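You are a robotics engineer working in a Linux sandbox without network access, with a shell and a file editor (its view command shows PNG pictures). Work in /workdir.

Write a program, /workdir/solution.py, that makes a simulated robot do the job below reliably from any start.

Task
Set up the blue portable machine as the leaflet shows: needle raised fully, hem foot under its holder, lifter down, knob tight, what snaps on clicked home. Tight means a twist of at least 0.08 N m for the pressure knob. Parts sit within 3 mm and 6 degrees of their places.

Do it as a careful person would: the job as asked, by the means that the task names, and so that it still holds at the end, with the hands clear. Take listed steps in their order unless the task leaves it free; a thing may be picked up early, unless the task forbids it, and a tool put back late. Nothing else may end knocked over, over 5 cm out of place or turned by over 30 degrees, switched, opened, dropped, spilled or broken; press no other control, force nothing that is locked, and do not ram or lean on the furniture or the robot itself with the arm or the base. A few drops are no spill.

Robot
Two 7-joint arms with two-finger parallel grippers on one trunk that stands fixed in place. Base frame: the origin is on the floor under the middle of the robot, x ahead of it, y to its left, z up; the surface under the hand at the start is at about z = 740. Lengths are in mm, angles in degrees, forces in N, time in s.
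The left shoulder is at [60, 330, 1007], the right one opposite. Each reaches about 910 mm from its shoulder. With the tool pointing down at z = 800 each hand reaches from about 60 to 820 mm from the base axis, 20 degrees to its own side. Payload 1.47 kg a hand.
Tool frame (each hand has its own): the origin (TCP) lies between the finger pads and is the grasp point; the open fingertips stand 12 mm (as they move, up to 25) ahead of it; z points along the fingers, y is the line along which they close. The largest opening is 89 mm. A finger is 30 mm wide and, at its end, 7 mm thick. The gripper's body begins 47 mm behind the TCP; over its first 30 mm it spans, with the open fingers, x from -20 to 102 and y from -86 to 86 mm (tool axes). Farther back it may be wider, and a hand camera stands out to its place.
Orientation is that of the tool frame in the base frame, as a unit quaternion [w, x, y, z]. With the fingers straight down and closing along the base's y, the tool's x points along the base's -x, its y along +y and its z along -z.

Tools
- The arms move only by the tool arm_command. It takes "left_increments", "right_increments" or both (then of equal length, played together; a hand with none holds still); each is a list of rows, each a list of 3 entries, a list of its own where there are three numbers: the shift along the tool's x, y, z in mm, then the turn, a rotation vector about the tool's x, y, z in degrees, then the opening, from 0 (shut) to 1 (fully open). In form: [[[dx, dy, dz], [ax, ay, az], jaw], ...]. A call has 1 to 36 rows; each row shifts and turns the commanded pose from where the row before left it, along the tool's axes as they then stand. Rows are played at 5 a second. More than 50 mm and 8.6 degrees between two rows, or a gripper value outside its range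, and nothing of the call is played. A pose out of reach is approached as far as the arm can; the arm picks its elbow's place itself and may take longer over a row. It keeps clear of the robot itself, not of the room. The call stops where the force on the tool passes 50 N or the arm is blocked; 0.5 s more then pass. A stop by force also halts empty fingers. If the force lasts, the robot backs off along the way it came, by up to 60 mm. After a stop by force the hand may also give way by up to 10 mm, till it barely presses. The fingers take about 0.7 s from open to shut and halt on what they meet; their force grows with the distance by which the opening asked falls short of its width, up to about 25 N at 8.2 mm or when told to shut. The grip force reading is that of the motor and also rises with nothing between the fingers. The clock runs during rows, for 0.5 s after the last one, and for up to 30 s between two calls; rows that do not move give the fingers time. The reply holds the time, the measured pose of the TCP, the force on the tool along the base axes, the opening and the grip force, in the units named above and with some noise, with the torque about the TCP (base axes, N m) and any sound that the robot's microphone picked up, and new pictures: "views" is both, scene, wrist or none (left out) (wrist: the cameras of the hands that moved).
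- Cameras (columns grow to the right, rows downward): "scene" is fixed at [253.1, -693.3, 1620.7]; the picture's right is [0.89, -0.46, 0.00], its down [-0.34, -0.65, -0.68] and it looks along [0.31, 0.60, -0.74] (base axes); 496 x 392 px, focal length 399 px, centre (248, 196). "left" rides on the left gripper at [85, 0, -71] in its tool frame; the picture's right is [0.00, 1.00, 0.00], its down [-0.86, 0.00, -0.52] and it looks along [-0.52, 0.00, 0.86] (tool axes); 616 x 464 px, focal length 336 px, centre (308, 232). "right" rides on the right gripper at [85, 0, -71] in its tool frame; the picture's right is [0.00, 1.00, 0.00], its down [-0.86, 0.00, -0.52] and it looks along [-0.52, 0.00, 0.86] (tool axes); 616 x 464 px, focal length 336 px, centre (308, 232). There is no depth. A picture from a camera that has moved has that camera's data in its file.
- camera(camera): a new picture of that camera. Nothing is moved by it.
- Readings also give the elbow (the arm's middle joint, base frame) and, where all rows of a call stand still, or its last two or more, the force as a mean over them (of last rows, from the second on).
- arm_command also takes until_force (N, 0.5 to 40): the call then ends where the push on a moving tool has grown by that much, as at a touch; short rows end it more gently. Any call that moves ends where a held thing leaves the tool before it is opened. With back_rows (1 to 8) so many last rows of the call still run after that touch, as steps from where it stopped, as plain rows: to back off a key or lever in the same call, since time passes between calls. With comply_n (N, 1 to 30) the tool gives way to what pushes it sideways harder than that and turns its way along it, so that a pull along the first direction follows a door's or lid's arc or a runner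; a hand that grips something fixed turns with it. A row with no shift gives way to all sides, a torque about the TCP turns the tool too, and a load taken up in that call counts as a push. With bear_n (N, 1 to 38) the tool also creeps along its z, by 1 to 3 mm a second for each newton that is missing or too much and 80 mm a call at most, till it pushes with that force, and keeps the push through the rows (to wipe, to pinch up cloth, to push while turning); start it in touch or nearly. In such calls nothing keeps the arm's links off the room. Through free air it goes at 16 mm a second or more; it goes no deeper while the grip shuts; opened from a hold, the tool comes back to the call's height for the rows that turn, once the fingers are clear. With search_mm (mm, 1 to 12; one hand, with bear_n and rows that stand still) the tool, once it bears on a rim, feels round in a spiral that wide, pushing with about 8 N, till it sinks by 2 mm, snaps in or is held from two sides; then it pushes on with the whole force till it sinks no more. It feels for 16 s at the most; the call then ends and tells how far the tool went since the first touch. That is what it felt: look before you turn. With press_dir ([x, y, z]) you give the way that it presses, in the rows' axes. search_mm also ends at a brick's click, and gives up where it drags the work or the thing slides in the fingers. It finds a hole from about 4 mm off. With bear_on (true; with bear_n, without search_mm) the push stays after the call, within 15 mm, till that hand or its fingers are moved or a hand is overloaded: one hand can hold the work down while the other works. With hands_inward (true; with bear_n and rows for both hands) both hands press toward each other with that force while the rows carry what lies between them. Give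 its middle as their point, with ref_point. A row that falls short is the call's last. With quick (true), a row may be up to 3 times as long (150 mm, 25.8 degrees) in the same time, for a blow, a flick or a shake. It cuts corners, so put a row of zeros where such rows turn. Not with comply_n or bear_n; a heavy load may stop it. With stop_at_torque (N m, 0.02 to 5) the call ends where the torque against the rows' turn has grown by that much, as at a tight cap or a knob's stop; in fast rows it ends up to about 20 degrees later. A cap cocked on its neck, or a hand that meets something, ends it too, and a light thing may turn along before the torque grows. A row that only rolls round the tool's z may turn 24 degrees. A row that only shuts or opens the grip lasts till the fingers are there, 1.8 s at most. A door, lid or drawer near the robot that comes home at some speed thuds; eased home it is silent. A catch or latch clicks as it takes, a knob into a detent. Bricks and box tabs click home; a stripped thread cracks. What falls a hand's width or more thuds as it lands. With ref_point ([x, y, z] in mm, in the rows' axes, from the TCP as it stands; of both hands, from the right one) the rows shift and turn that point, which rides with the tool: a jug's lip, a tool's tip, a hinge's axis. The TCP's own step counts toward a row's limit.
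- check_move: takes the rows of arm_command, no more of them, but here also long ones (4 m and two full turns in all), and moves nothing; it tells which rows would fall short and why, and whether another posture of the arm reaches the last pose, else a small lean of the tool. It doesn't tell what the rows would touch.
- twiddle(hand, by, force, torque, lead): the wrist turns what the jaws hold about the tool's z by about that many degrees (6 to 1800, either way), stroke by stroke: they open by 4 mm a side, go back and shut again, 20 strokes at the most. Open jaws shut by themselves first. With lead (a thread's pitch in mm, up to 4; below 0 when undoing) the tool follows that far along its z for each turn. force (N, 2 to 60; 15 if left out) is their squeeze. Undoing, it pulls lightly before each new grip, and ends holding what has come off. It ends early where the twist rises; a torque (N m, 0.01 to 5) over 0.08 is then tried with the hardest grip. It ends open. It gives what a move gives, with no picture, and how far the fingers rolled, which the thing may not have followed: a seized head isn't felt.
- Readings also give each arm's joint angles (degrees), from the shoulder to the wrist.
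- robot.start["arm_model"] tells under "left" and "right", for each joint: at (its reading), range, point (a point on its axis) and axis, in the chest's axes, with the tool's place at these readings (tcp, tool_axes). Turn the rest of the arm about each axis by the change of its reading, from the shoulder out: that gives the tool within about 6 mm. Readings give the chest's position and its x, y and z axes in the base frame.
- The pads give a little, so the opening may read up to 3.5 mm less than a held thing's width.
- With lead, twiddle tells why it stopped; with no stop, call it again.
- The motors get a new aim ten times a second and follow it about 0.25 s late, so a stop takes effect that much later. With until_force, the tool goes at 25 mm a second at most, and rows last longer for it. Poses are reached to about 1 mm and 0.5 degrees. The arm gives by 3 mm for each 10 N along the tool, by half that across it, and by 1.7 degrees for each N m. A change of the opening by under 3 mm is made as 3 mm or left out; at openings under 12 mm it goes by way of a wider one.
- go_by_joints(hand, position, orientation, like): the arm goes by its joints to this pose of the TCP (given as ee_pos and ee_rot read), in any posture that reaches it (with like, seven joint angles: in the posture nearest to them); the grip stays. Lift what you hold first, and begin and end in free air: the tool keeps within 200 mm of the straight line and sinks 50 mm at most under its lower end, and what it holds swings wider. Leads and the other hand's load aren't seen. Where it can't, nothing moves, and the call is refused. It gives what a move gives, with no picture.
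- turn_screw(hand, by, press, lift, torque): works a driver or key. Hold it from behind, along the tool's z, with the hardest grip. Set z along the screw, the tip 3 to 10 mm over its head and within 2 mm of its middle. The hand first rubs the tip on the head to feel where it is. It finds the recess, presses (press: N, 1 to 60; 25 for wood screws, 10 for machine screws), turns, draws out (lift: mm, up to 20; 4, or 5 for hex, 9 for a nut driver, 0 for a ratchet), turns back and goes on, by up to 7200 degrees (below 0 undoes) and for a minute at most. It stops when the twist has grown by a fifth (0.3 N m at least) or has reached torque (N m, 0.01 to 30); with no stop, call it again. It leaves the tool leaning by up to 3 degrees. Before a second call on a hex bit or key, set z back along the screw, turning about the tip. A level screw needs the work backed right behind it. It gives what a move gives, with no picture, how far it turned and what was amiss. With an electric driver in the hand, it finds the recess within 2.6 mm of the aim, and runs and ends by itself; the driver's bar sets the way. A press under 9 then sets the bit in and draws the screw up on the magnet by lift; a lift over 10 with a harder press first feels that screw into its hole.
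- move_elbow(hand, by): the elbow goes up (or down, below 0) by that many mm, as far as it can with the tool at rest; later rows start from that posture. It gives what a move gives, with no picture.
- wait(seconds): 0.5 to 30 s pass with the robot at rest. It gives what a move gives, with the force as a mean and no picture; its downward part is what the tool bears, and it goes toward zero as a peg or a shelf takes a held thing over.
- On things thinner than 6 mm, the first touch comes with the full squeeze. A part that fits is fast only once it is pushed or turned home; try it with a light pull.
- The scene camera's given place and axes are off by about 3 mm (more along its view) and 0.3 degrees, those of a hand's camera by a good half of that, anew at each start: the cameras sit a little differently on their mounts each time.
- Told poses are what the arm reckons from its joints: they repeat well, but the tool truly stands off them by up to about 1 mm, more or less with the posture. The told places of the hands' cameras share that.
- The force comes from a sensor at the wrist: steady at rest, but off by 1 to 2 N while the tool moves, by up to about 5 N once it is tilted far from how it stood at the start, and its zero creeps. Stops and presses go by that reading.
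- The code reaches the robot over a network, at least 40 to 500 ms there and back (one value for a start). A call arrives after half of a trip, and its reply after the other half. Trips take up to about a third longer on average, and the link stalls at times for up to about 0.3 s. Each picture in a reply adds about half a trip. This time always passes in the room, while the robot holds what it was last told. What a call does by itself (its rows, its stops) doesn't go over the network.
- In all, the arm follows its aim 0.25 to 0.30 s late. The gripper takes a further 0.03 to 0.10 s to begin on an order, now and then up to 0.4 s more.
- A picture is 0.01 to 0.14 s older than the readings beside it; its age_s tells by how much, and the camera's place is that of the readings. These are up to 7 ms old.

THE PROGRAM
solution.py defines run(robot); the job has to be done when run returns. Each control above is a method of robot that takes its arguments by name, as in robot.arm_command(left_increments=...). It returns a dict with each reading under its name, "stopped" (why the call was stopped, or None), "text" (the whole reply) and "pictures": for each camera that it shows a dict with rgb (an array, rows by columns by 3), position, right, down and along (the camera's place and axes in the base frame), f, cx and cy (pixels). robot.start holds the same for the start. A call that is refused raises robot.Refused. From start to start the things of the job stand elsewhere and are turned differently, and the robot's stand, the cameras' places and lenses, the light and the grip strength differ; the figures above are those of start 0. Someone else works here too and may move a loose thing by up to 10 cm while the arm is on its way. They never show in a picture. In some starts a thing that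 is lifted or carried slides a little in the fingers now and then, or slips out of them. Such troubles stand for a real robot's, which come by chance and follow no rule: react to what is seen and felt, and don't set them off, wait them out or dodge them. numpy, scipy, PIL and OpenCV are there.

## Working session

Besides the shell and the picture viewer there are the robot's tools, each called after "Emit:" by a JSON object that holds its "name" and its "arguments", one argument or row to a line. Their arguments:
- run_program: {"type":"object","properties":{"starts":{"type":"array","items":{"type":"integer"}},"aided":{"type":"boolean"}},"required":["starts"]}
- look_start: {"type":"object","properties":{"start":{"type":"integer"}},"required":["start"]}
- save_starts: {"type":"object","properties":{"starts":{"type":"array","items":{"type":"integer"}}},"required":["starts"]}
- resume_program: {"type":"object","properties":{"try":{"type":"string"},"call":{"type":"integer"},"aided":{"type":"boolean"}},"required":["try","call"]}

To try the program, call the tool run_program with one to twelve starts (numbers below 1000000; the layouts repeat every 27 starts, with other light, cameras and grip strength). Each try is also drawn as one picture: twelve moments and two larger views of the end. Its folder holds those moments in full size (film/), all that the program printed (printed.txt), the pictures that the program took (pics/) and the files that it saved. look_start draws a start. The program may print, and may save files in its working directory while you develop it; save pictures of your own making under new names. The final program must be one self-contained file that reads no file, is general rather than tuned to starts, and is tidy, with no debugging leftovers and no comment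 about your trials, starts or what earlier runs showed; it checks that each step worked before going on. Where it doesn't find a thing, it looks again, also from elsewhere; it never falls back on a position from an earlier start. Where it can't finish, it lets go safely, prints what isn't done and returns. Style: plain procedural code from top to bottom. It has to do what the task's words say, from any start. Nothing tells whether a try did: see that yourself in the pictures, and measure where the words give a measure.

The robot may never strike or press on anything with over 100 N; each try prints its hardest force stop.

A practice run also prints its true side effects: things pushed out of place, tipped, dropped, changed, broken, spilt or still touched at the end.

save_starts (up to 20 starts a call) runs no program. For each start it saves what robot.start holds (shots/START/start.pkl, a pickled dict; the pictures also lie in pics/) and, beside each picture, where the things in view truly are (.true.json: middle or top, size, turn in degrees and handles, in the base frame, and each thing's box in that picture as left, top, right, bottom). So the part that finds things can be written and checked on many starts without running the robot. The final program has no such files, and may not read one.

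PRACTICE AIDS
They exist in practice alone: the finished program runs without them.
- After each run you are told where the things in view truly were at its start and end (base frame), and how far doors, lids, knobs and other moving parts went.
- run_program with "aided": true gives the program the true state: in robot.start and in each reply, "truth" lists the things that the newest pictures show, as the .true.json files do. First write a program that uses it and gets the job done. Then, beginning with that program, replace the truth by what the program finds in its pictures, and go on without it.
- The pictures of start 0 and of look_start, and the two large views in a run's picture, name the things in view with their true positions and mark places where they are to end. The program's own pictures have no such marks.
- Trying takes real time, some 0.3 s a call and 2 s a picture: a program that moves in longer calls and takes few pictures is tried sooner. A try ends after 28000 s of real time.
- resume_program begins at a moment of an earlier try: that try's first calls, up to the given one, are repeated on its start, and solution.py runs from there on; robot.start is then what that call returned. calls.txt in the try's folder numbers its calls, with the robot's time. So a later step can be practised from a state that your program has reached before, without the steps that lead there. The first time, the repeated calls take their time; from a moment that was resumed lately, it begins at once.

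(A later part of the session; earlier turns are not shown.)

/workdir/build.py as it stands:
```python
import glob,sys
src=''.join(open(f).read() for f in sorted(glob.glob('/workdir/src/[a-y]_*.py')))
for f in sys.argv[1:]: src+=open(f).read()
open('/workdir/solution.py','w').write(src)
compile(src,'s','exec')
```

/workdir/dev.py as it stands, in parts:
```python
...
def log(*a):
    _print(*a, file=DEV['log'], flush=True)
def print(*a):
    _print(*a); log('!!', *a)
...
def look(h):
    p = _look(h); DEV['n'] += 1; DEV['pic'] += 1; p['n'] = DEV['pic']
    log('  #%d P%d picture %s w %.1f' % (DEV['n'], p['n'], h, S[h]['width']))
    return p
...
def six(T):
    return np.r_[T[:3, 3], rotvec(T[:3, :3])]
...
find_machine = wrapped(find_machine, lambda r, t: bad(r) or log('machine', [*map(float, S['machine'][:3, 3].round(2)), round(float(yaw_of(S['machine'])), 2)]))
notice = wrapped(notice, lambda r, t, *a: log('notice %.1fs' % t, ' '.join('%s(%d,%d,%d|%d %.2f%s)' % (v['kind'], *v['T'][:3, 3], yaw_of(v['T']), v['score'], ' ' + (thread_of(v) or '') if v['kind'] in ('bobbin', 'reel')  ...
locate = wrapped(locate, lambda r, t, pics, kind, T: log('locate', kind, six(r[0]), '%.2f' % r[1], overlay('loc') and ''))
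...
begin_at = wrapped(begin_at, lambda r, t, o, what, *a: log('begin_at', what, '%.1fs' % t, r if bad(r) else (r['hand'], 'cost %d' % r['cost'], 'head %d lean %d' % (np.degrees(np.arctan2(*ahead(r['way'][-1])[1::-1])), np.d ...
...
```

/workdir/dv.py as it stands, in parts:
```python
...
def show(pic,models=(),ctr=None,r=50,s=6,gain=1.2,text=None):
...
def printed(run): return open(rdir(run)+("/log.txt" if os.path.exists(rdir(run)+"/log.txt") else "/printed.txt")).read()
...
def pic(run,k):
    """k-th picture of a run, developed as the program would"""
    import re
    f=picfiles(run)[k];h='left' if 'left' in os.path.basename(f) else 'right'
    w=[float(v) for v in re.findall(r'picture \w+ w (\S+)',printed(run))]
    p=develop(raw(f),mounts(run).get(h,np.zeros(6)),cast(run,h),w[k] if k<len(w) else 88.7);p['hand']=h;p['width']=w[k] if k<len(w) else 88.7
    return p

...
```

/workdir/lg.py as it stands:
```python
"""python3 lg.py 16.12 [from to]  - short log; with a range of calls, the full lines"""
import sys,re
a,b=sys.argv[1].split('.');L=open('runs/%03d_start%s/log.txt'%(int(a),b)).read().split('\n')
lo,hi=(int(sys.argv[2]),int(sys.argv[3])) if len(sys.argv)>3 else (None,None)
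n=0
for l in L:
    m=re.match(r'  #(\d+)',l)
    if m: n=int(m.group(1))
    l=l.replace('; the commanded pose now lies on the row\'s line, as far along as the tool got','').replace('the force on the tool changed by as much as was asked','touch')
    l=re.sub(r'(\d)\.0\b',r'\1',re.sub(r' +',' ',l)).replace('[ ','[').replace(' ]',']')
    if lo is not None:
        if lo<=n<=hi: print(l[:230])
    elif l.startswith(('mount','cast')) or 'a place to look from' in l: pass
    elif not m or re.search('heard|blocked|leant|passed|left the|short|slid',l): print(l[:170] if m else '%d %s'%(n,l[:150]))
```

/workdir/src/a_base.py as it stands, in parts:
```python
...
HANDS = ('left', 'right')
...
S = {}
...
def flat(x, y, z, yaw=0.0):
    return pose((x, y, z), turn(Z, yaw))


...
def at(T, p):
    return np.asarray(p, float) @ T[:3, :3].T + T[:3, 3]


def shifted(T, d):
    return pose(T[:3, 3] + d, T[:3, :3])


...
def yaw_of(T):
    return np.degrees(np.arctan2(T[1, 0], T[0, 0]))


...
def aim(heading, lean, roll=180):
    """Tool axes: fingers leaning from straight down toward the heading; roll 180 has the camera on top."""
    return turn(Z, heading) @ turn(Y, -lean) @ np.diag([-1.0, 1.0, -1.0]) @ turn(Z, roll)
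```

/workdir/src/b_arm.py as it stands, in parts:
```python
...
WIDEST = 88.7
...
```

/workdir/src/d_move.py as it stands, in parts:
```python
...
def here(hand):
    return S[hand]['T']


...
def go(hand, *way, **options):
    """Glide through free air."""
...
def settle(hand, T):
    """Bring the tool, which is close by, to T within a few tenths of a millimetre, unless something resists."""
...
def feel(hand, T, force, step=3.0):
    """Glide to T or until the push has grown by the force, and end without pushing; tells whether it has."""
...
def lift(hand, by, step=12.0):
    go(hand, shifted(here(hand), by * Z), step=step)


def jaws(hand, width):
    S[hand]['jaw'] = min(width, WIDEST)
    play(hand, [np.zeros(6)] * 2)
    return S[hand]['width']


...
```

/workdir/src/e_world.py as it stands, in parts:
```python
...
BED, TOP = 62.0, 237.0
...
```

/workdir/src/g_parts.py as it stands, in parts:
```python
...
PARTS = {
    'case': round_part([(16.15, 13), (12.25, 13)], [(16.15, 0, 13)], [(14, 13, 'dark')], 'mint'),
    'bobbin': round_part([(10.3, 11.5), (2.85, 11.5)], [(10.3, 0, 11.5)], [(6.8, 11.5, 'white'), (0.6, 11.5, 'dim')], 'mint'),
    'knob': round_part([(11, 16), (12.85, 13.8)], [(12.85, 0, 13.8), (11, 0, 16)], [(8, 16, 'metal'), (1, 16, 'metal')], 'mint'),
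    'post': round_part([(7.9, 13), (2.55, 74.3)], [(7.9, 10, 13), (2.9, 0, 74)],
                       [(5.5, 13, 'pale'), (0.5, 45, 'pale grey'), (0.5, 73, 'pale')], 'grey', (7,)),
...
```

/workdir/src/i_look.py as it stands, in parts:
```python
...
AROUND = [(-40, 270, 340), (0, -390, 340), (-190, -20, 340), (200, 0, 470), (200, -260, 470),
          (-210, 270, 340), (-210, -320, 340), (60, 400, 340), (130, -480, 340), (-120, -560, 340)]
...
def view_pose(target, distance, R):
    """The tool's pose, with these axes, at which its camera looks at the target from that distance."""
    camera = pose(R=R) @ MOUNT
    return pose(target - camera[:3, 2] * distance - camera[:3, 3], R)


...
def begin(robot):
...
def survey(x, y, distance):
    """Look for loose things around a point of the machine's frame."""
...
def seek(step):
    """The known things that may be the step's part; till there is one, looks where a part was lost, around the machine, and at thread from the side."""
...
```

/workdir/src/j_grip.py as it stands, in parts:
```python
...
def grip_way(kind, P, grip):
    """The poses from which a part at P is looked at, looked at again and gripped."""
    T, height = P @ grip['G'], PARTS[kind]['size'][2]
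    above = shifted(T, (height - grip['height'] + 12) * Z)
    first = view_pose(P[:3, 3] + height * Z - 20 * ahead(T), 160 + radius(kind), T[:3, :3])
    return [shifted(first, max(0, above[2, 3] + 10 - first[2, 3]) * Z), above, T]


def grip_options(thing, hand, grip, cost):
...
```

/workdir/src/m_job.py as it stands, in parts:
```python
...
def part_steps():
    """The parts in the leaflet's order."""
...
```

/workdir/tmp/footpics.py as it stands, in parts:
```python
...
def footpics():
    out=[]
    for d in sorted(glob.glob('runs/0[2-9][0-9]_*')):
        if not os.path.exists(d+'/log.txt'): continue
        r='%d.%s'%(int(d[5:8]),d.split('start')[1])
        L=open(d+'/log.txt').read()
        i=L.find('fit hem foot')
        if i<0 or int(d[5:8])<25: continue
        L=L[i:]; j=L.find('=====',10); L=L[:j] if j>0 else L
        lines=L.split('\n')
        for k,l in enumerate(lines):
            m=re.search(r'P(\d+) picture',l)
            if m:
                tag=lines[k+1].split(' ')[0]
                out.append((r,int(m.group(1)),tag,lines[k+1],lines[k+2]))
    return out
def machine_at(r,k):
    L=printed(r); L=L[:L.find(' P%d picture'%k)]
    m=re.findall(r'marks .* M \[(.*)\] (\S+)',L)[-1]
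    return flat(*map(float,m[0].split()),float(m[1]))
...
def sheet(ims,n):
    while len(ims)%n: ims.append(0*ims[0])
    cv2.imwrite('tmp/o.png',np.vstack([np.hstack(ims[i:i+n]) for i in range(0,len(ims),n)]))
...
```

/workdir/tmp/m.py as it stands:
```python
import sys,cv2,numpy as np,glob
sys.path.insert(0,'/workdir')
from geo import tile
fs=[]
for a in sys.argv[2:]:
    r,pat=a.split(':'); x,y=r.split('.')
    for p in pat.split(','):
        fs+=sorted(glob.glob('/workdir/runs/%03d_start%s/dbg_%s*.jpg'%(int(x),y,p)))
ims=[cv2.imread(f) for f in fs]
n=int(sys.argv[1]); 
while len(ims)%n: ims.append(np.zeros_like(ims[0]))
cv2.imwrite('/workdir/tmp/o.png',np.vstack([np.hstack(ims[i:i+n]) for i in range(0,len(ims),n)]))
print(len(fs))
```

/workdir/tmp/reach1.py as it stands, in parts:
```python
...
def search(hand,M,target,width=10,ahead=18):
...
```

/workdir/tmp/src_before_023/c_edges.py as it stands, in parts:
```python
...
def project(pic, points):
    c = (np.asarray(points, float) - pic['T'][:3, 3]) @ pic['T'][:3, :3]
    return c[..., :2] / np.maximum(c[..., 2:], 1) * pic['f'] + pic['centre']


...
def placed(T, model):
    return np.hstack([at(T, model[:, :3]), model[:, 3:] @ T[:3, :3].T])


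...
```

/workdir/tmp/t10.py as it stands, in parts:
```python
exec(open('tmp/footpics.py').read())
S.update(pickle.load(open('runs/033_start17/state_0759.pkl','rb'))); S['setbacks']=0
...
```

```bash
cd /workdir && cat > tmp/t12.py <<'E'
exec(open('tmp/footpics.py').read())
ims=[]
for r,ks in (('34.18',(92,93,94,95)),('34.31',(None,))):
    if r=='34.31':
        L=printed(r); i=L.find('fit hem foot'); ks=[int(k) for k in re.findall(r'P(\d+) picture',L[i:])[2:4]]
    for k in ks:
        p=pic(r,k); M=machine_at(r,k+1)
        seat=M@flat(46.2,0,BED)
        ims.append(show(p,[placed(seat,PARTS['foot']['edges'])[::3]],ctr=project(p,at(seat,(-5,0,0))),r=90,s=2.5,text='%s %d'%(r,k)))
sheet(ims,3)
E
python3 tmp/t12.py
```

```text
(no output)
```

View /workdir/tmp/o.png

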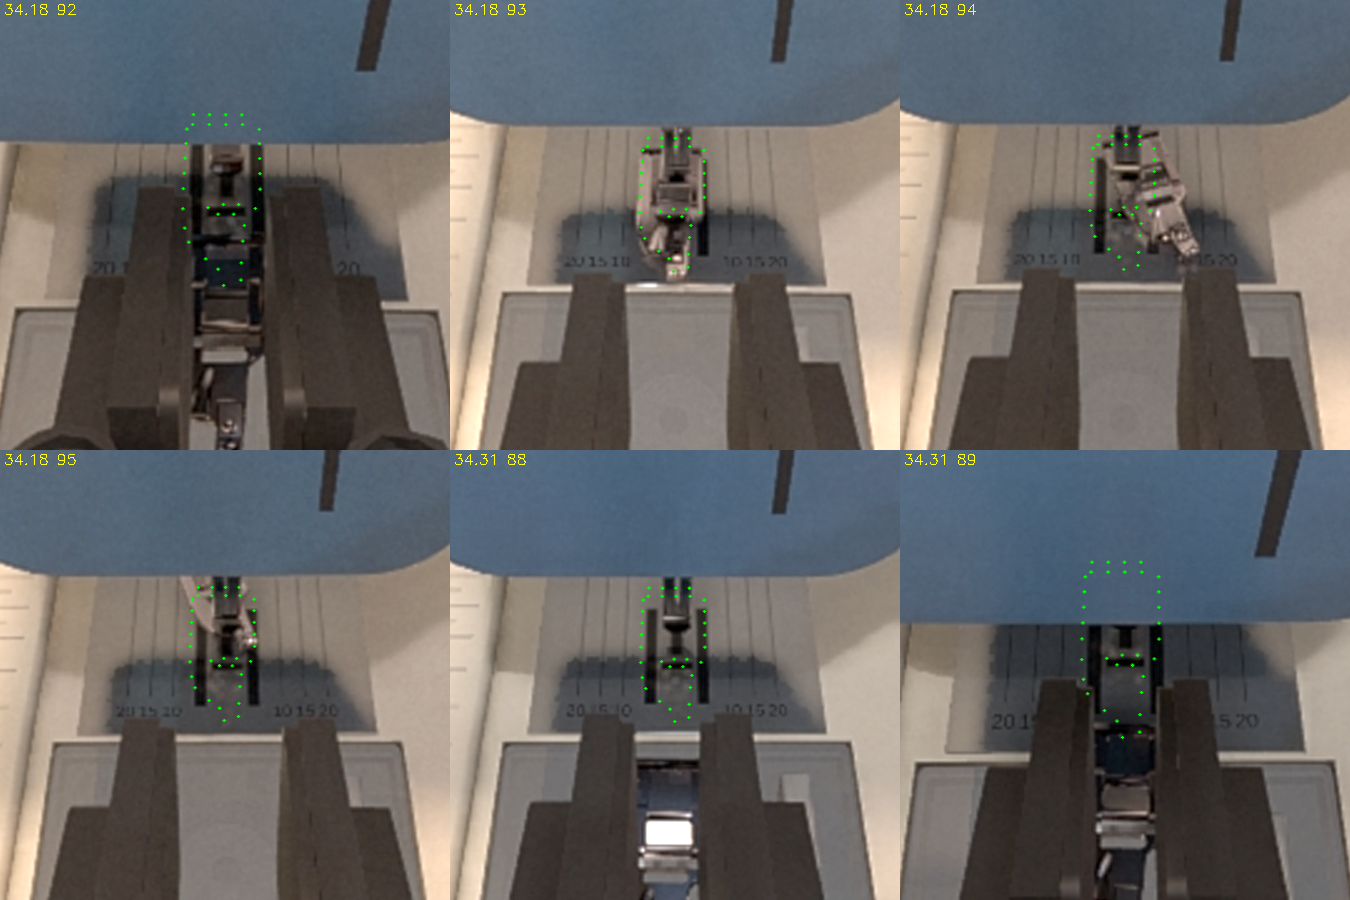

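```bash
cd /workdir && ls runs/034_start18 | grep -v dbg_ | grep -v state_; cat > tmp/t13.py <<'E'
import glob,re,os
import numpy as np
for d in sorted(glob.glob('runs/03[0-9]_*')):
    L=open(d+'/log.txt').read(); i=L.find('fit hem foot')
    if i<0: continue
    L=L[i:]
    held=[np.array(x.split(),float)[[0,2,4]].tolist() for x in re.findall(r'held moved \[(.*?)\]',L)]
    offs=[np.array(x.split(),float)[[0,1,5]].tolist() for x in re.findall(r'foot offset \[(.*?)\]',L)]
    j=L.find('lower_lifter')
    print(d[5:],held[-1:],offs,re.findall(r'heard: ([a-z, ]+)',L[j:]) if j>0 else '')
print()
for d in sorted(glob.glob('runs/0[2-9][0-9]_*')):
    if not os.path.exists(d+'/log.txt'): continue
    name='';out=[];last=None
    for l in open(d+'/log.txt'):
        if l.startswith('====='): name=l.split(' call')[0][10:]
        m=re.match(r'held moved \[(.*?)\] (\S+)',l)
        if m:
            v=np.array(m.group(1).split(),float)
            if abs(v[2])>2.5 and last!=name: out.append('%s %.0f'%(name,v[2])); last=name
        if 'held thing left' in l and l.startswith('  #'): out.append(name+' DROP z%s'%re.search(r'\[(.*?)\]',l).group(1).split()[2])
    if out: print(d[5:],out)
E
python3 tmp/t13.py
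```

```text
calls.txt
film
film.png
log.txt
pics
printed.txt
solution.py
030_start12 [[0.3, -0.2, 0.1]] [] []
030_start4 [[0.3, -0.4, 0.1]] [] ['click']
030_start6 [[0.1, -0.4, 0.1]] [] ['click']
030_start7 [[0.3, -0.6, 0.2]] [] ['click']
031_start12 [] [[-4.0, -1.0, 0.0], [-1.5, -1.0, 0.0]] ['click']
032_start0 [[0.1, -0.4, 0.1]] [[-1.0, -1.0, 0.0]] ['click']
032_start1 [] [] 
032_start13 [[-0.3, -0.0, 0.0]] [] 
032_start14 [[0.2, -0.4, 0.1]] [[-0.5, 2.5, 2.0], [-2.0, 0.0, 0.0]] ['click']
032_start16 [[-0.1, -0.3, 0.1]] [[-0.5, 1.0, 0.0]] ['click']
032_start8 [[0.1, -0.3, 0.1]] [[0.0, 1.5, 0.0], [0.0, 2.0, 0.0], [0.0, 2.5, 2.0]] []
033_start1 [[0.2, -0.2, 0.1]] [[-1.0, 0.0, 0.0]] ['click']
033_start10 [[0.6, -0.2, 0.0]] [[0.0, 0.0, 0.0]] ['click']
033_start13 [[-0.2, -1.2, -0.0]] [[-1.5, -0.5, 2.0]] ['click']
033_start15 [[0.1, -0.6, 0.1]] [[-2.0, 0.5, 0.0]] ['click']
033_start17 [[0.1, -0.6, 0.1]] [[-0.5, 0.0, 0.0]] ['click ']
033_start2 [[1.1, -0.5, 0.2]] [[-2.0, 0.0, 0.0]] ['click']
033_start3 [[0.7, -0.6, 0.1]] [[-1.0, 0.0, 0.0]] ['click']
033_start8 [[0.3, -0.5, 0.1]] [[-2.0, 0.5, 0.0]] ['click']
034_start11 [[0.1, 0.9, 0.0]] [[0.0, 0.0, 0.0]] ['click']
034_start17 [[-0.6, -0.0, -0.0]] [[-0.5, 0.5, 0.0]] ['click']
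034_start18 [[0.5, -0.9, 0.1]] [[-2.5, 0.5, 0.0], [2.0, -3.0, 0.0]] 
034_start19 [[0.0, -2.8, 0.1]] [[-1.5, -1.0, 0.0]] ['click']
034_start27 [[-0.0, -0.3, 0.1]] [[0.0, 0.0, 0.0]] ['click']
034_start31 [[7.9, -15.9, -16.0]] [] 
034_start33 [[0.7, -0.6, 0.2]] [[-1.5, 0.5, 0.0]] ['click']
034_start34 [[-0.1, -0.1, -0.0]] [[-1.0, 0.5, 0.0]] ['click']
034_start9 [[0.3, -1.6, 0.1]] [[-1.5, 0.5, 0.0]] ['click']

022_start13 [' DROP z1060.2']
026_start7 [' DROP z775.2']
027_start7 [' DROP z765.9']
030_start4 ['hook cover DROP z854.8']
032_start0 ['left spool post -4', 'left felt -6']
032_start13 ['hem foot DROP z905.8']
032_start14 ['hook cover DROP z1028.8', 'bed extension -4']
032_start2 ['left spool post -10']
032_start8 ['hem foot DROP z838.9']
032_start9 ['left spool post -9']
033_start13 ['bed extension -8', 'left spool post -18']
033_start17 ['hem foot -7']
033_start2 ['hook cover -7', 'bed extension -20']
033_start3 ['hem foot -7']
033_start5 ['hook cover -8']
033_start8 ['bobbin case -5', 'left felt -3']
033_start9 ['hook cover DROP z857.6']
034_start19 ['left felt -4', 'hem foot -3']
034_start27 ['left felt DROP z1140.9']
034_start31 ['hem foot -16', 'hem foot DROP z849.3']
034_start33 ['hem foot DROP z780.4']
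034_start34 ['bed extension -12']
034_start5 ['hook cover DROP z979.']
```

```bash
cd /workdir && python3 lg.py 34.31 827 858 | cut -c1-150; python3 tmp/m.py 4 34.31:088_held,089_held 34.18:091_held,092_held
```

```text
 #827 t1487 r [502.2 290.1 796.1] F [-1.3 -1.2 1.1] tz -0.02 w 22.7 
 #828 t1488 r [502.9 290.6 779.] F [-1.3 -0.8 1.2] tz -0.00 w 22.7 until_force=6 
 #829 t1490 r [501.9 290.3 777.] F [-1.1 -0.9 1.1] tz -0.00 w 22.7 until_force=3 
 #830 t1491 r [502.1 289.3 778.5] F [-0.9 -0.6 1.3] tz -0.01 w 22.7 
 #831 t1492 r [502.2 290.3 779.1] F [-1. -1. 1.5] tz -0.00 w 22.7 
 #832 t1494 r [502.3 290.1 780.5] F [-1. -0.7 1.1] tz -0.02 w 22.7 
 #833 t1495 r [502.4 290.1 780.4] F [-1.2 -0.7 1.6] tz -0.02 w 22.7 
 #834 t1496 r [502.5 290.1 779.4] F [-1.1 -0.9 1.1] tz -0.02 w 22.7 
 #835 t1498 r [502.5 290.3 780.2] F [-0.3 -0.6 2.8] tz 0.00 w 10.4 
 #836 t1500 r [502.2 290.4 799.7] F [-1.3 -1.1 1.] tz -0.00 w 10.4 
 #837 t1502 r [502.6 289.8 824.1] F [-0.9 -0.5 1.1] tz -0.02 w 10.4 
 #838 t1504 r [449.2 216.3 863.7] F [-1.1 -0.7 1.] tz -0.00 w 10.4 travel 
 #839 t1506 r [493. 79.9 855.3] F [-1.2 -0.8 0.8] tz -0.00 w 10.4 
 #840 t1508 r [490.2 -15.7 890.2] F [-1.5 -0.8 1.1] tz -0.01 w 10.4 
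 #841 t1510 r [562.3 37.5 850.4] F [-1. -1.1 1.4] tz -0.00 w 10.4 
begin_at the place of the hem foot 0.3s ('right', 'cost 80', 'head 0 lean 69', [40, 28, 8, 118, -116, 53, 146])
 #842 t1511 r [562. 36.7 850.3] F [-0.7 -0.9 1.3] tz -0.00 w 10.4 
 #843 P88 picture right w 10.4
held moved [4.1 0. 1.7 -0. -6. -0.] 0.89
marks [0.5 -2. 0. -0.3] 0.81 M [592.8 35.3 740.] -0.29
 #844 t1514 r [588.6 35.1 833.7] F [-1.1 -0.9 0.9] tz -0.01 w 10.4 
 #845 t1515 r [588.5 35.1 833.8] F [-1.2 -0.9 1.1] tz -0.02 w 10.4 
 #846 P89 picture right w 10.4
held moved [7.9 0. -15.9 0. -16. 0.] 0.87
marks [-0. -0.2 0.2 -0.1] 0.74 M [592.8 35.2 740.2] -0.39
 #847 t1518 r [606.4 35.9 845.3] F [-4.9 -1.9 -1.1] tz -0.01 w 10.4 
 #848 t1519 r [606.4 35.9 845.4] F [-6.8 -1.3 -3.6] tz -0.02 w 10.4 until_force=6 
 #849 t1521 r [606.6 35.9 845.4] F [-6. 0.7 -5.6] tz -0.01 w 10.4 
 #850 t1522 r [607.7 35.8 845.5] F [-1.2 -0.7 0.9] tz -0.00 w 10.4 until_force=3 stopped in row 2 (right hand): touch
 #851 t1523 r [605.5 35.3 847.] F [-1.3 -0.9 -0.3] tz 0.00 w 10.4 
 #852 t1525 r [605.9 35.4 846.8] F [-3.5 -0.7 -1.5] tz 0.00 w 10.4 
 #853 t1527 r [589.7 35.4 834.3] F [-0.3 -0.8 0.9] tz -0.01 w 10.4 until_force=10 
 #854 t1529 r [563.5 36.7 849.3] F [-0.5 -0.6 1.] tz -0.02 w 0 until_force=10 stopped in row 7 (right hand): the held thing left the tool
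!! Trying again: something is in the way under the holder
 #855 t1532 r [491.5 -15.8 888.9] F [-1.2 -0.6 1.2] tz 0.01 w 0 travel 
 #856 t1534 r [509. -245.9 1015.2] F [-0.5 -0.9 1.1] tz -0.01 w 0 
 #857 t1537 r [440.1 -313.3 1130.] F [-0.4 -0.3 0.3] tz -0.00 w 0 
 #858 t1540 l [532.6 55.1 936.3] F [1. -0.4 -0.2] tz 0.03 w 88.8 travel 
begin_at a place to look from 0.2s ('left', 'cost 98', 'head -29 lean 31', [12, 1, 18, 134, -3, 14, 2])
4
```

View /workdir/tmp/o.png

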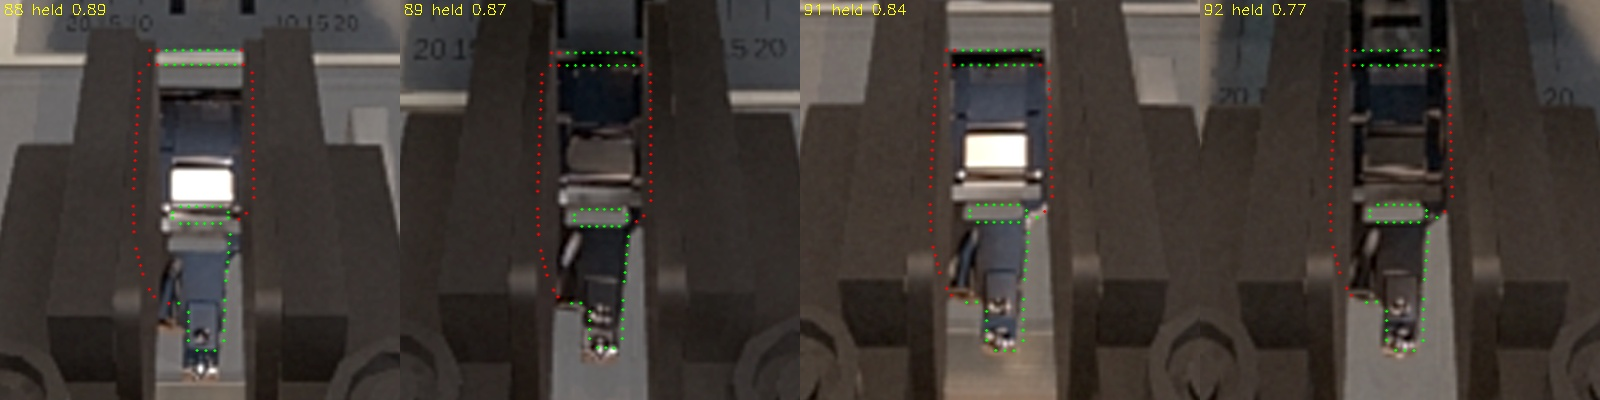

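```bash
cd /workdir && cat > tmp/t14.py <<'E'
import glob,re,os
import numpy as np
for d in sorted(glob.glob('runs/03[0-9]_*')):
    L=open(d+'/log.txt').read(); i=L.find('fit hem foot')
    if i<0: continue
    ls=L[i:].split('\n'); out=[]
    for k,l in enumerate(ls):
        if l.startswith('locate foot') and not ls[k-1].startswith('notice'):
            zf=float(l.split('[')[1].split()[2])
            rows=[]
            for m in ls[k+1:k+14]:
                g=re.match(r'  #\d+ t\d+ \w \[(.*?)\] F \[(.*?)\] tz \S+ w (\S+)(.*)',m)
                if g: rows.append((float(g.group(1).split()[2]),float(g.group(3)),'touch' if 'stopped' in g.group(4) else ''))
            c=next((n for n,r in enumerate(rows) if r[1]<16),None)
            if c: out.append('zf %.0f dz %.1f w %.1f %s'%(zf,rows[c][0]-zf,rows[c][1],''.join(r[2] for r in rows[:c])))
        if l.startswith('begin_at the hem'): out.append(re.search(r'lean \d+',l).group(0) if 'lean' in l else '')
        if 'held thing left' in l and l.startswith('  #'): out.append('DROP')
        if l.startswith('held moved'): 
            v=np.array(l.split('[')[1].split(']')[0].split(),float)
            if np.abs(v).max()>1.5: out.append('moved %s'%v[[0,2,4]])
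    print(d[5:],' '.join(out))
E
python3 tmp/t14.py
```

```text
030_start12 lean 69 zf 756 dz 24.1 w 10.8 
030_start4 lean 69 zf 756 dz 24.5 w 10.9 
030_start6 lean 68 zf 756 dz 24.1 w 10.8 
030_start7 lean 44 zf 756 dz 28.5 w 12.0  lean 67 zf 740 dz 24.4 w 10.8 touch
031_start12 
032_start0 lean 68 zf 756 dz 24.3 w 10.8 
032_start1     
032_start13 lean 67 zf 756 dz 24.9 w 11.1  DROP
032_start14 lean 67 zf 756 dz 25.4 w 10.9 
032_start16 lean 69 zf 756 dz 24.5 w 10.8 
032_start8 lean 69 zf 756 dz 23.9 w 9.9  DROP lean 25 zf 740 dz 30.9 w 10.8 touch lean 67 zf 740 dz 26.0 w 10.8 touch
033_start1 lean 69 zf 756 dz 24.4 w 10.8 
033_start10 lean 69 zf 756 dz 23.9 w 10.9 
033_start13 lean 67 zf 756 dz 24.8 w 10.8 
033_start15 lean 44 zf 756 dz 29.3 w 11.3  lean 67 zf 740 dz 25.1 w 10.9 touch
033_start17 lean 69 lean 66 lean 25 zf 756 dz 30.6 w 10.9  moved [ 3.5 -7.4 -0. ] lean 67 zf 740 dz 24.9 w 10.9 touch
033_start2 lean 69 zf 756 dz 23.8 w 10.8 
033_start3 lean 66 zf 744 dz 23.8 w 14.3 touch moved [ 0.1 -7.2 -0. ] moved [-0.  -7.1 -0. ] moved [-0.1 -6.8  0. ] moved [ 0.1 -7.4  0. ] lean 67 lean 66 zf 740 dz 24.9 w 10.9 touch
033_start8 lean 69 zf 756 dz 23.9 w 10.8 
034_start11 lean 69 zf 756 dz 24.7 w 10.4 
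034_start17 lean 25 zf 756 dz 29.9 w 11.6  lean 67 zf 740 dz 24.9 w 10.9 touch
034_start18 lean 69 zf 756 dz 23.7 w 11.9        
034_start19 lean 25 zf 756 dz 30.3 w 10.9  lean 67 zf 740 dz 25.0 w 10.9 touch moved [ 0.1 -2.6  0. ] moved [ 0.  -2.8  0.1]
034_start27 lean 68 zf 756 dz 25.2 w 10.8 
034_start31 lean 69 zf 756 dz 24.2 w 10.4  moved [ 4.1  1.7 -6. ] moved [  7.9 -15.9 -16. ] DROP
034_start33 lean 68 zf 756 dz 24.4 w 0.0  DROP lean 66 lean 66 zf 756 dz 24.7 w 10.9 
034_start34 lean 25 zf 756 dz 30.3 w 10.8  lean 67 zf 740 dz 25.1 w 10.8 touch
034_start9 lean 69 zf 756 dz 23.8 w 12.0  moved [ 0.3 -1.6  0.1]
```

```bash
cd /workdir && cat > x9.py <<'E'

def run(robot):
    steps = {s['name']: s for s in part_steps()}; step = steps['hem foot']
    try:
        begin(robot); notice(find_machine(), PARTS, S['machine'][:3, 3], 450); survey(*AROUND[0])
        thing = seek(step)[0]; P = thing['T']
        for head in (-75, 60):
            try:
                R = aim(yaw_of(P) + head, 80)
                o = [dict(hand=h, way=[view_pose(P[:3, 3], d, aim(yaw_of(P) + head + dh, ln))], width=WIDEST, cost=d + abs(dh) + 90 - ln) for h in HANDS for d in (150, 170) for ln in (88, 80, 70) for dh in (0, -15, 15)]
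                look(begin_at(o, 'side')['hand'])
            except Trouble as e: log(e)
        plan = begin_at([o for h in HANDS for o in grip_options(thing, h, step['holds'][0], 0)], 'foot'); hand = plan['hand']
        grip = plan['grip']
        for height in (1, 0, 0.5, -0.7, 1.5, -1.5, 2, 1, 0.3, 2.6, 3.2, 4):
            S[hand]['jaw'] = WIDEST; go(hand, plan['way'][0])
            first = look(hand); P = locate([first], 'foot', P)[0]
            S[hand]['jaw'] = 23
            go(hand, grip_way('foot', P, grip)[1], rest=2)
            P = locate([first, look(hand)], 'foot', P)[0]
            T = shifted(P @ grip['G'], (height - 1) * Z)
            go(hand, shifted(T, 14 * Z)); feel(hand, T, 6, step=5); settle(hand, T)
            f0 = S[hand]['force']; w = jaws(hand, 0); f1 = S[hand]['force']; real = here(hand)[2, 3] - T[2, 3] + height
            T = here(hand)
            try:
                lift(hand, 12, step=5); w2 = S[hand]['width']; look(hand)
                feel(hand, T, 3, step=2)
            except Trouble as e: w2 = e
            print('height %.1f real %.1f w %.1f dF' % (height, real, w), f1 - f0, w2, 'P', six(P))
            jaws(hand, 23); lift(hand, 20)
    except Exception:
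        print(traceback.format_exc())
E
python3 build.py dev.py x9.py
```

```text
(no output)
```

Emit:
{"name": "run_program", "arguments": {
  "starts": [31,33]
}}

```text
start 31: the program ran to its end; ended at 352 s after 248 calls; force stops 0; side effects: none; picture: runs/035_start31/film.png
truly, at the start (base frame, mm): bobbin case middle [595.0, 290.0, 750.0], turned -90.0 degrees; wound bobbin middle [585.0, 220.0, 750.0], turned -90.0 degrees; bed extension middle [432.0, 64.0, 765.0], turned 171.0 degrees; rolled hem foot middle [519.0, 291.0, 758.0], turned -90.0 degrees; spool felt middle [510.0, -363.0, 754.0], turned -99.0 degrees; cotton reel middle [634.0, -383.0, 765.0], turned -99.0 degrees; spool felt middle [500.0, -427.0, 754.0], turned -99.0 degrees; cotton reel middle [624.0, -447.0, 765.0], turned -99.0 degrees; hook cover middle [317.0, 171.0, 746.0], turned 162.0 degrees; unwound bobbin middle [525.0, 220.0, 750.0], turned -90.0 degrees; pressure knob middle [637.0, 203.0, 752.0], turned -90.0 degrees; spool post middle [693.0, -392.0, 784.0], turned -99.0 degrees; spool cap middle [572.0, -373.0, 751.0], turned -99.0 degrees; spool post middle [685.0, -442.0, 784.0], turned -99.0 degrees; spool cap middle [561.0, -437.0, 751.0], turned -99.0 degrees; foot lifter middle [611.0, -27.0, 890.0], turned to 0.1 degrees (shut 0.0, open 50.0)
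truly, at the end (base frame, mm): bobbin case middle [595.0, 288.0, 750.0], turned -89.0 degrees; wound bobbin middle [586.0, 218.0, 750.0], turned -89.0 degrees; bed extension middle [432.0, 64.0, 765.0], turned 171.0 degrees; rolled hem foot middle [522.0, 304.0, 746.0], turned -94.0 degrees; spool felt middle [510.0, -363.0, 754.0], turned -99.0 degrees; cotton reel middle [634.0, -383.0, 765.0], turned -99.0 degrees; spool felt middle [500.0, -427.0, 754.0], turned -99.0 degrees; cotton reel middle [624.0, -447.0, 765.0], turned -99.0 degrees; hook cover middle [317.0, 171.0, 746.0], turned 162.0 degrees; unwound bobbin middle [526.0, 218.0, 750.0], turned -89.0 degrees; pressure knob middle [637.0, 202.0, 752.0], turned -90.0 degrees; spool post middle [693.0, -392.0, 784.0], turned -99.0 degrees; spool cap middle [572.0, -373.0, 751.0], turned -99.0 degrees; spool post middle [685.0, -442.0, 784.0], turned -99.0 degrees; spool cap middle [561.0, -437.0, 751.0], turned -99.0 degrees; hook parts tray middle [605.0, 253.0, 748.0], turned -89.0 degrees
truly, parts that move: foot lifter turns from 0 (shut) to 50 (open) degrees: 0.1 at the start, 0.1 to 0.1 on the way, 0.1 at the end; balance wheel turns from 0 (shut) to 200 (open) degrees: -0 at the start, -0 to -0 on the way, -0 at the end
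height 1.0 real 1.1 w 0.0 dF [-0.4 -0.5  0.9] 0.0 P [518.7 290.5 756.    0.    0.    1. ]
height 0.0 real 0.2 w 0.0 dF [0.1 0.1 0. ] 0.0 P [511.8 288.  756.   -0.   -0.    0.5]
height 0.5 real 0.5 w 0.0 dF [0.  0.2 0.2] 0.0 P [511.6 287.8 756.   -0.   -0.    0. ]
height -0.7 real -0.0 w 0.0 dF [ 0.2 -0.1  0.8] stopped in row 3 (right hand): the held thing left the tool; the commanded pose is now the measured one P [510.7 287.6 756.   -0.    0.    1. ]
height 1.5 real 1.4 w 0.0 dF [-0.1  0.2 -0.5] 0.0 P [511.4 288.  756.    0.    0.    0. ]
height -1.5 real -1.3 w 12.0 dF [0.4 0.3 0.2] 12.0 P [511.7 287.6 756.   -0.    0.    1.8]
height 2.0 real 2.1 w 0.0 dF [-0.2 -0.1  0.2] 0.0 P [511.4 286.  756.   -0.    0.   11.7]
height 1.0 real 1.2 w 0.0 dF [0. 0. 0.] 0.0 P [511.1 286.3 756.   -0.    0.   11.4]
height 0.3 real 0.3 w 0.0 dF [ 0.2  0.6 -0.4] 0.0 P [511.  286.8 756.   -0.    0.    9.6]
height 2.6 real 2.3 w 0.0 dF [0.1 0.1 0. ] 0.0 P [511.6 285.9 756.   -0.   -0.    9.8]
height 3.2 real 3.2 w 0.0 dF [ 0.3 -0.3 -0.2] 0.0 P [511.3 286.2 756.    0.    0.    8.6]
height 4.0 real 4.2 w 0.0 dF [ 0.2 -0.3 -0.2] 0.0 P [511.6 285.8 756.   -0.    0.   11.3]

start 33: the program ran to its end; ended at 289 s after 250 calls; force stops 0; side effects: none; picture: runs/035_start33/film.png
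truly, at the start (base frame, mm): bobbin case middle [564.0, 325.0, 750.0], turned -82.0 degrees; wound bobbin middle [564.0, 255.0, 750.0], turned -82.0 degrees; bed extension middle [426.0, -125.0, 765.0], turned 164.0 degrees; rolled hem foot middle [489.0, 316.0, 758.0], turned -82.0 degrees; spool felt middle [442.0, -397.0, 754.0], turned -70.0 degrees; cotton reel middle [559.0, -353.0, 765.0], turned -70.0 degrees; spool felt middle [465.0, -458.0, 754.0], turned -70.0 degrees; cotton reel middle [582.0, -414.0, 765.0], turned -70.0 degrees; hook cover middle [421.0, 35.0, 746.0], turned 2.0 degrees; unwound bobbin middle [504.0, 246.0, 750.0], turned -82.0 degrees; pressure knob middle [618.0, 245.0, 752.0], turned -82.0 degrees; spool post middle [616.0, -332.0, 784.0], turned -70.0 degrees; spool cap middle [500.0, -375.0, 751.0], turned -70.0 degrees; spool post middle [633.0, -379.0, 784.0], turned -70.0 degrees; spool cap middle [523.0, -436.0, 751.0], turned -70.0 degrees; balance wheel middle [648.0, -239.0, 926.0], turned to -0.0 degrees (shut 0.0, open 200.0)
truly, at the end (base frame, mm): bobbin case middle [565.0, 323.0, 750.0], turned -81.0 degrees; wound bobbin middle [565.0, 253.0, 750.0], turned -82.0 degrees; bed extension middle [426.0, -125.0, 765.0], turned 164.0 degrees; rolled hem foot middle [496.0, 297.0, 746.0], turned -80.0 degrees; spool felt middle [442.0, -397.0, 754.0], turned -70.0 degrees; cotton reel middle [559.0, -353.0, 765.0], turned -70.0 degrees; spool felt middle [465.0, -458.0, 754.0], turned -70.0 degrees; cotton reel middle [582.0, -414.0, 765.0], turned -70.0 degrees; hook cover middle [421.0, 35.0, 746.0], turned 2.0 degrees; unwound bobbin middle [506.0, 244.0, 750.0], turned -82.0 degrees; pressure knob middle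 [619.0, 244.0, 752.0], turned -82.0 degrees; spool post middle [616.0, -332.0, 784.0], turned -70.0 degrees; spool cap middle [500.0, -375.0, 751.0], turned -70.0 degrees; spool post middle [633.0, -379.0, 784.0], turned -70.0 degrees; spool cap middle [523.0, -436.0, 751.0], turned -70.0 degrees; hook parts tray middle [580.0, 290.0, 748.0], turned -81.0 degrees
truly, parts that move: balance wheel turns from 0 (shut) to 200 (open) degrees: -0 at the start, -0 to -0 on the way, -0 at the end; foot lifter turns from 0 (shut) to 50 (open) degrees: 0.1 at the start, 0.1 to 0.1 on the way, 0.1 at the end
height 1.0 real 1.0 w 0.0 dF [-0.3  0.3  0.3] 0.0 P [487.8 314.8 756.   -0.    0.    8.6]
height 0.0 real 0.7 w 0.0 dF [0.2 0.  0.1] 0.0 P [480.2 311.1 756.    0.   -0.    8.9]
height 0.5 real 0.6 w 0.0 dF [ 0.  -0.1 -0.2] 0.0 P [480.9 311.3 756.   -0.    0.    8.6]
height -0.7 real -1.0 w 0.0 dF [ 0.3 -0.1  0.8] 0.0 P [480.4 311.4 756.    0.   -0.    8.5]
height 1.5 real 1.8 w 0.0 dF [ 0.4  0.2 -0.2] 0.0 P [480.4 312.9 756.    0.    0.    8.4]
height -1.5 real -1.0 w 0.0 dF [-0.2 -1.2  2.3] 0.0 P [480.1 313.2 756.   -0.   -0.    6.4]
height 2.0 real 1.7 w 0.0 dF [ 0.  -0.1  0.1] 0.0 P [481.1 310.3 756.    0.    0.   13.3]
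height 1.0 real 1.8 w 0.0 dF [0.2 0.  0. ] 0.0 P [480.9 308.3 756.   -0.   -0.    8.7]
height 0.3 real -0.0 w 0.0 dF [-0.1  0.2  0. ] 0.0 P [481.3 308.5 756.   -0.    0.    9.1]
height 2.6 real 2.8 w 0.0 dF [ 0.2  0.1 -0.2] 0.0 P [481.3 308.4 756.   -0.    0.    9.3]
height 3.2 real 3.2 w 0.0 dF [0.2 0.1 0.2] 0.0 P [481.6 308.7 756.   -0.    0.    8.2]
height 4.0 real 4.1 w 0.0 dF [0.1 0.1 0. ] 0.0 P [482.4 308.6 756.    0.    0.    9.3]
```

```bash
cd /workdir && python3 lg.py 35.33 28 62 | cut -c1-140 | grep -v travel; cat > tmp/t15.py <<'E'
exec(open('tmp/footpics.py').read())
ims=[]
for r,P in (('35.31',flat(518.7,290.5,756,1)),('35.33',flat(487.8,314.8,756,8.6))):
    for k in (4,5,7):
        p=pic(r,k)
        ims.append(show(p,[placed(P,PARTS['foot']['edges'])[::4]],ctr=project(p,P[:3,3]),r=55 if k<7 else 90,s=4.5 if k<7 else 2.75,text='%s %d'%(r,k)))
sheet(ims,3)
E
python3 tmp/t15.py
```

```text
 #28 t53 r [471.6 312.1 795.9] F [-0.1 0. 1.] tz 0.00 w 22.4 
 #29 t55 r [471.8 312.9 795.6] F [0.1 -0.1 1.2] tz 0.00 w 22.4 
 #30 P6 picture right w 22.4
locate foot [487.8 314.8 756. -0. 0. 8.6] 0.80 
 #31 t56 r [471.6 311.5 793.5] F [-0.1 -0.4 0.9] tz -0.01 w 22.4 
 #32 t57 r [471.7 312.8 780.3] F [0. -0.2 1.] tz 0.00 w 22.4 until_force=6 
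 #33 t58 r [471.7 312.8 781.1] F [0.5 0. 1.1] tz 0.00 w 22.4 
 #34 t59 r [471.5 312.7 779.4] F [0.2 0.2 1.] tz -0.01 w 22.4 
 #35 t60 r [471.5 312.7 779.4] F [0.1 0.2 1.] tz -0.01 w 22.4 
 #36 t61 r [471.5 312.1 780.6] F [0.2 0.3 1.] tz -0.01 w 22.4 
 #37 t62 r [471.4 311.9 779.8] F [0. -0.2 1.3] tz -0.00 w 22.4 
 #38 t64 r [471.4 312. 779.9] F [-0.3 0.1 1.6] tz 0.00 w 0 
 #39 t65 r [472. 312.1 791.] F [-0.2 -0.1 1.2] tz -0.00 w 0 
 #40 t66 r [472. 311.8 791.9] F [0.1 0.1 1.] tz -0.00 w 0 
 #41 P7 picture right w 0
 #42 t68 r [471.4 311.7 779.9] F [-0.1 -0.2 1.2] tz -0.00 w 0 until_force=3 
!! height 1 real 1 w 0 dF [-0.3 0.3 0.3] 0 P [487.8 314.8 756. -0. 0. 8.6]
 #43 t70 r [471.3 311.8 779.9] F [-0.1 -0.2 0.9] tz -0.00 w 22.8 
 #44 t71 r [470.9 312.4 800.2] F [-0.2 0. 0.9] tz 0.00 w 22.8 
 #45 t72 r [395.8 300.5 807.5] F [0. -0.1 1.2] tz -0.01 w 88.7 
 #46 t73 r [394.9 300.8 807.6] F [0.1 0. 0.9] tz -0.00 w 88.7 
 #47 P8 picture right w 88.7
locate foot [482.9 311.5 756. 0. -0. 9.6] 0.57 
 #48 t75 r [467.1 308.3 795.6] F [-0.2 -0.5 1.2] tz -0.01 w 22.8 
 #49 t76 r [466.9 308.4 795.7] F [-0.1 -0.6 1.2] tz -0.01 w 22.8 
 #50 P9 picture right w 22.8
locate foot [480.2 311.1 756. 0. -0. 8.9] 0.51 
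 #51 t77 r [464. 309.7 793.3] F [0. 0. 0.9] tz -0.00 w 22.8 
 #52 t78 r [464.7 307.8 779.] F [0.1 0. 1.] tz -0.01 w 22.8 until_force=6 
 #53 t80 r [463.7 308.2 778.5] F [-0.4 0. 0.9] tz -0.00 w 22.8 
 #54 t81 r [463.7 308.2 778.4] F [-0.7 -0.1 0.8] tz -0.00 w 22.8 
 #55 t82 r [464.7 308.2 778.8] F [-0.4 0. 0.5] tz -0.01 w 22.8 
 #56 t83 r [463.4 308.6 778.8] F [0.1 0. 0.6] tz 0.00 w 22.8 
 #57 t84 r [464.5 309.1 779.7] F [-0.4 0.1 1.1] tz 0.00 w 22.8 
 #58 t85 r [464.4 309.1 779.6] F [-0.2 0.1 1.2] tz 0.00 w 0 
 #59 t86 r [464.5 309.2 790.7] F [-0.2 -0.2 0.4] tz -0.00 w 0 
 #60 t87 r [464.6 309.3 790.6] F [-0.2 -0.1 0.7] tz -0.00 w 0 
 #61 P10 picture right w 0
 #62 t89 r [464.5 309. 780.4] F [-0.1 0. 1.2] tz 0.01 w 0 until_force=3 
!! height 0 real 0.7 w 0 dF [0.2 0. 0.1] 0 P [480.2 311.1 756. 0. -0. 8.9]
```

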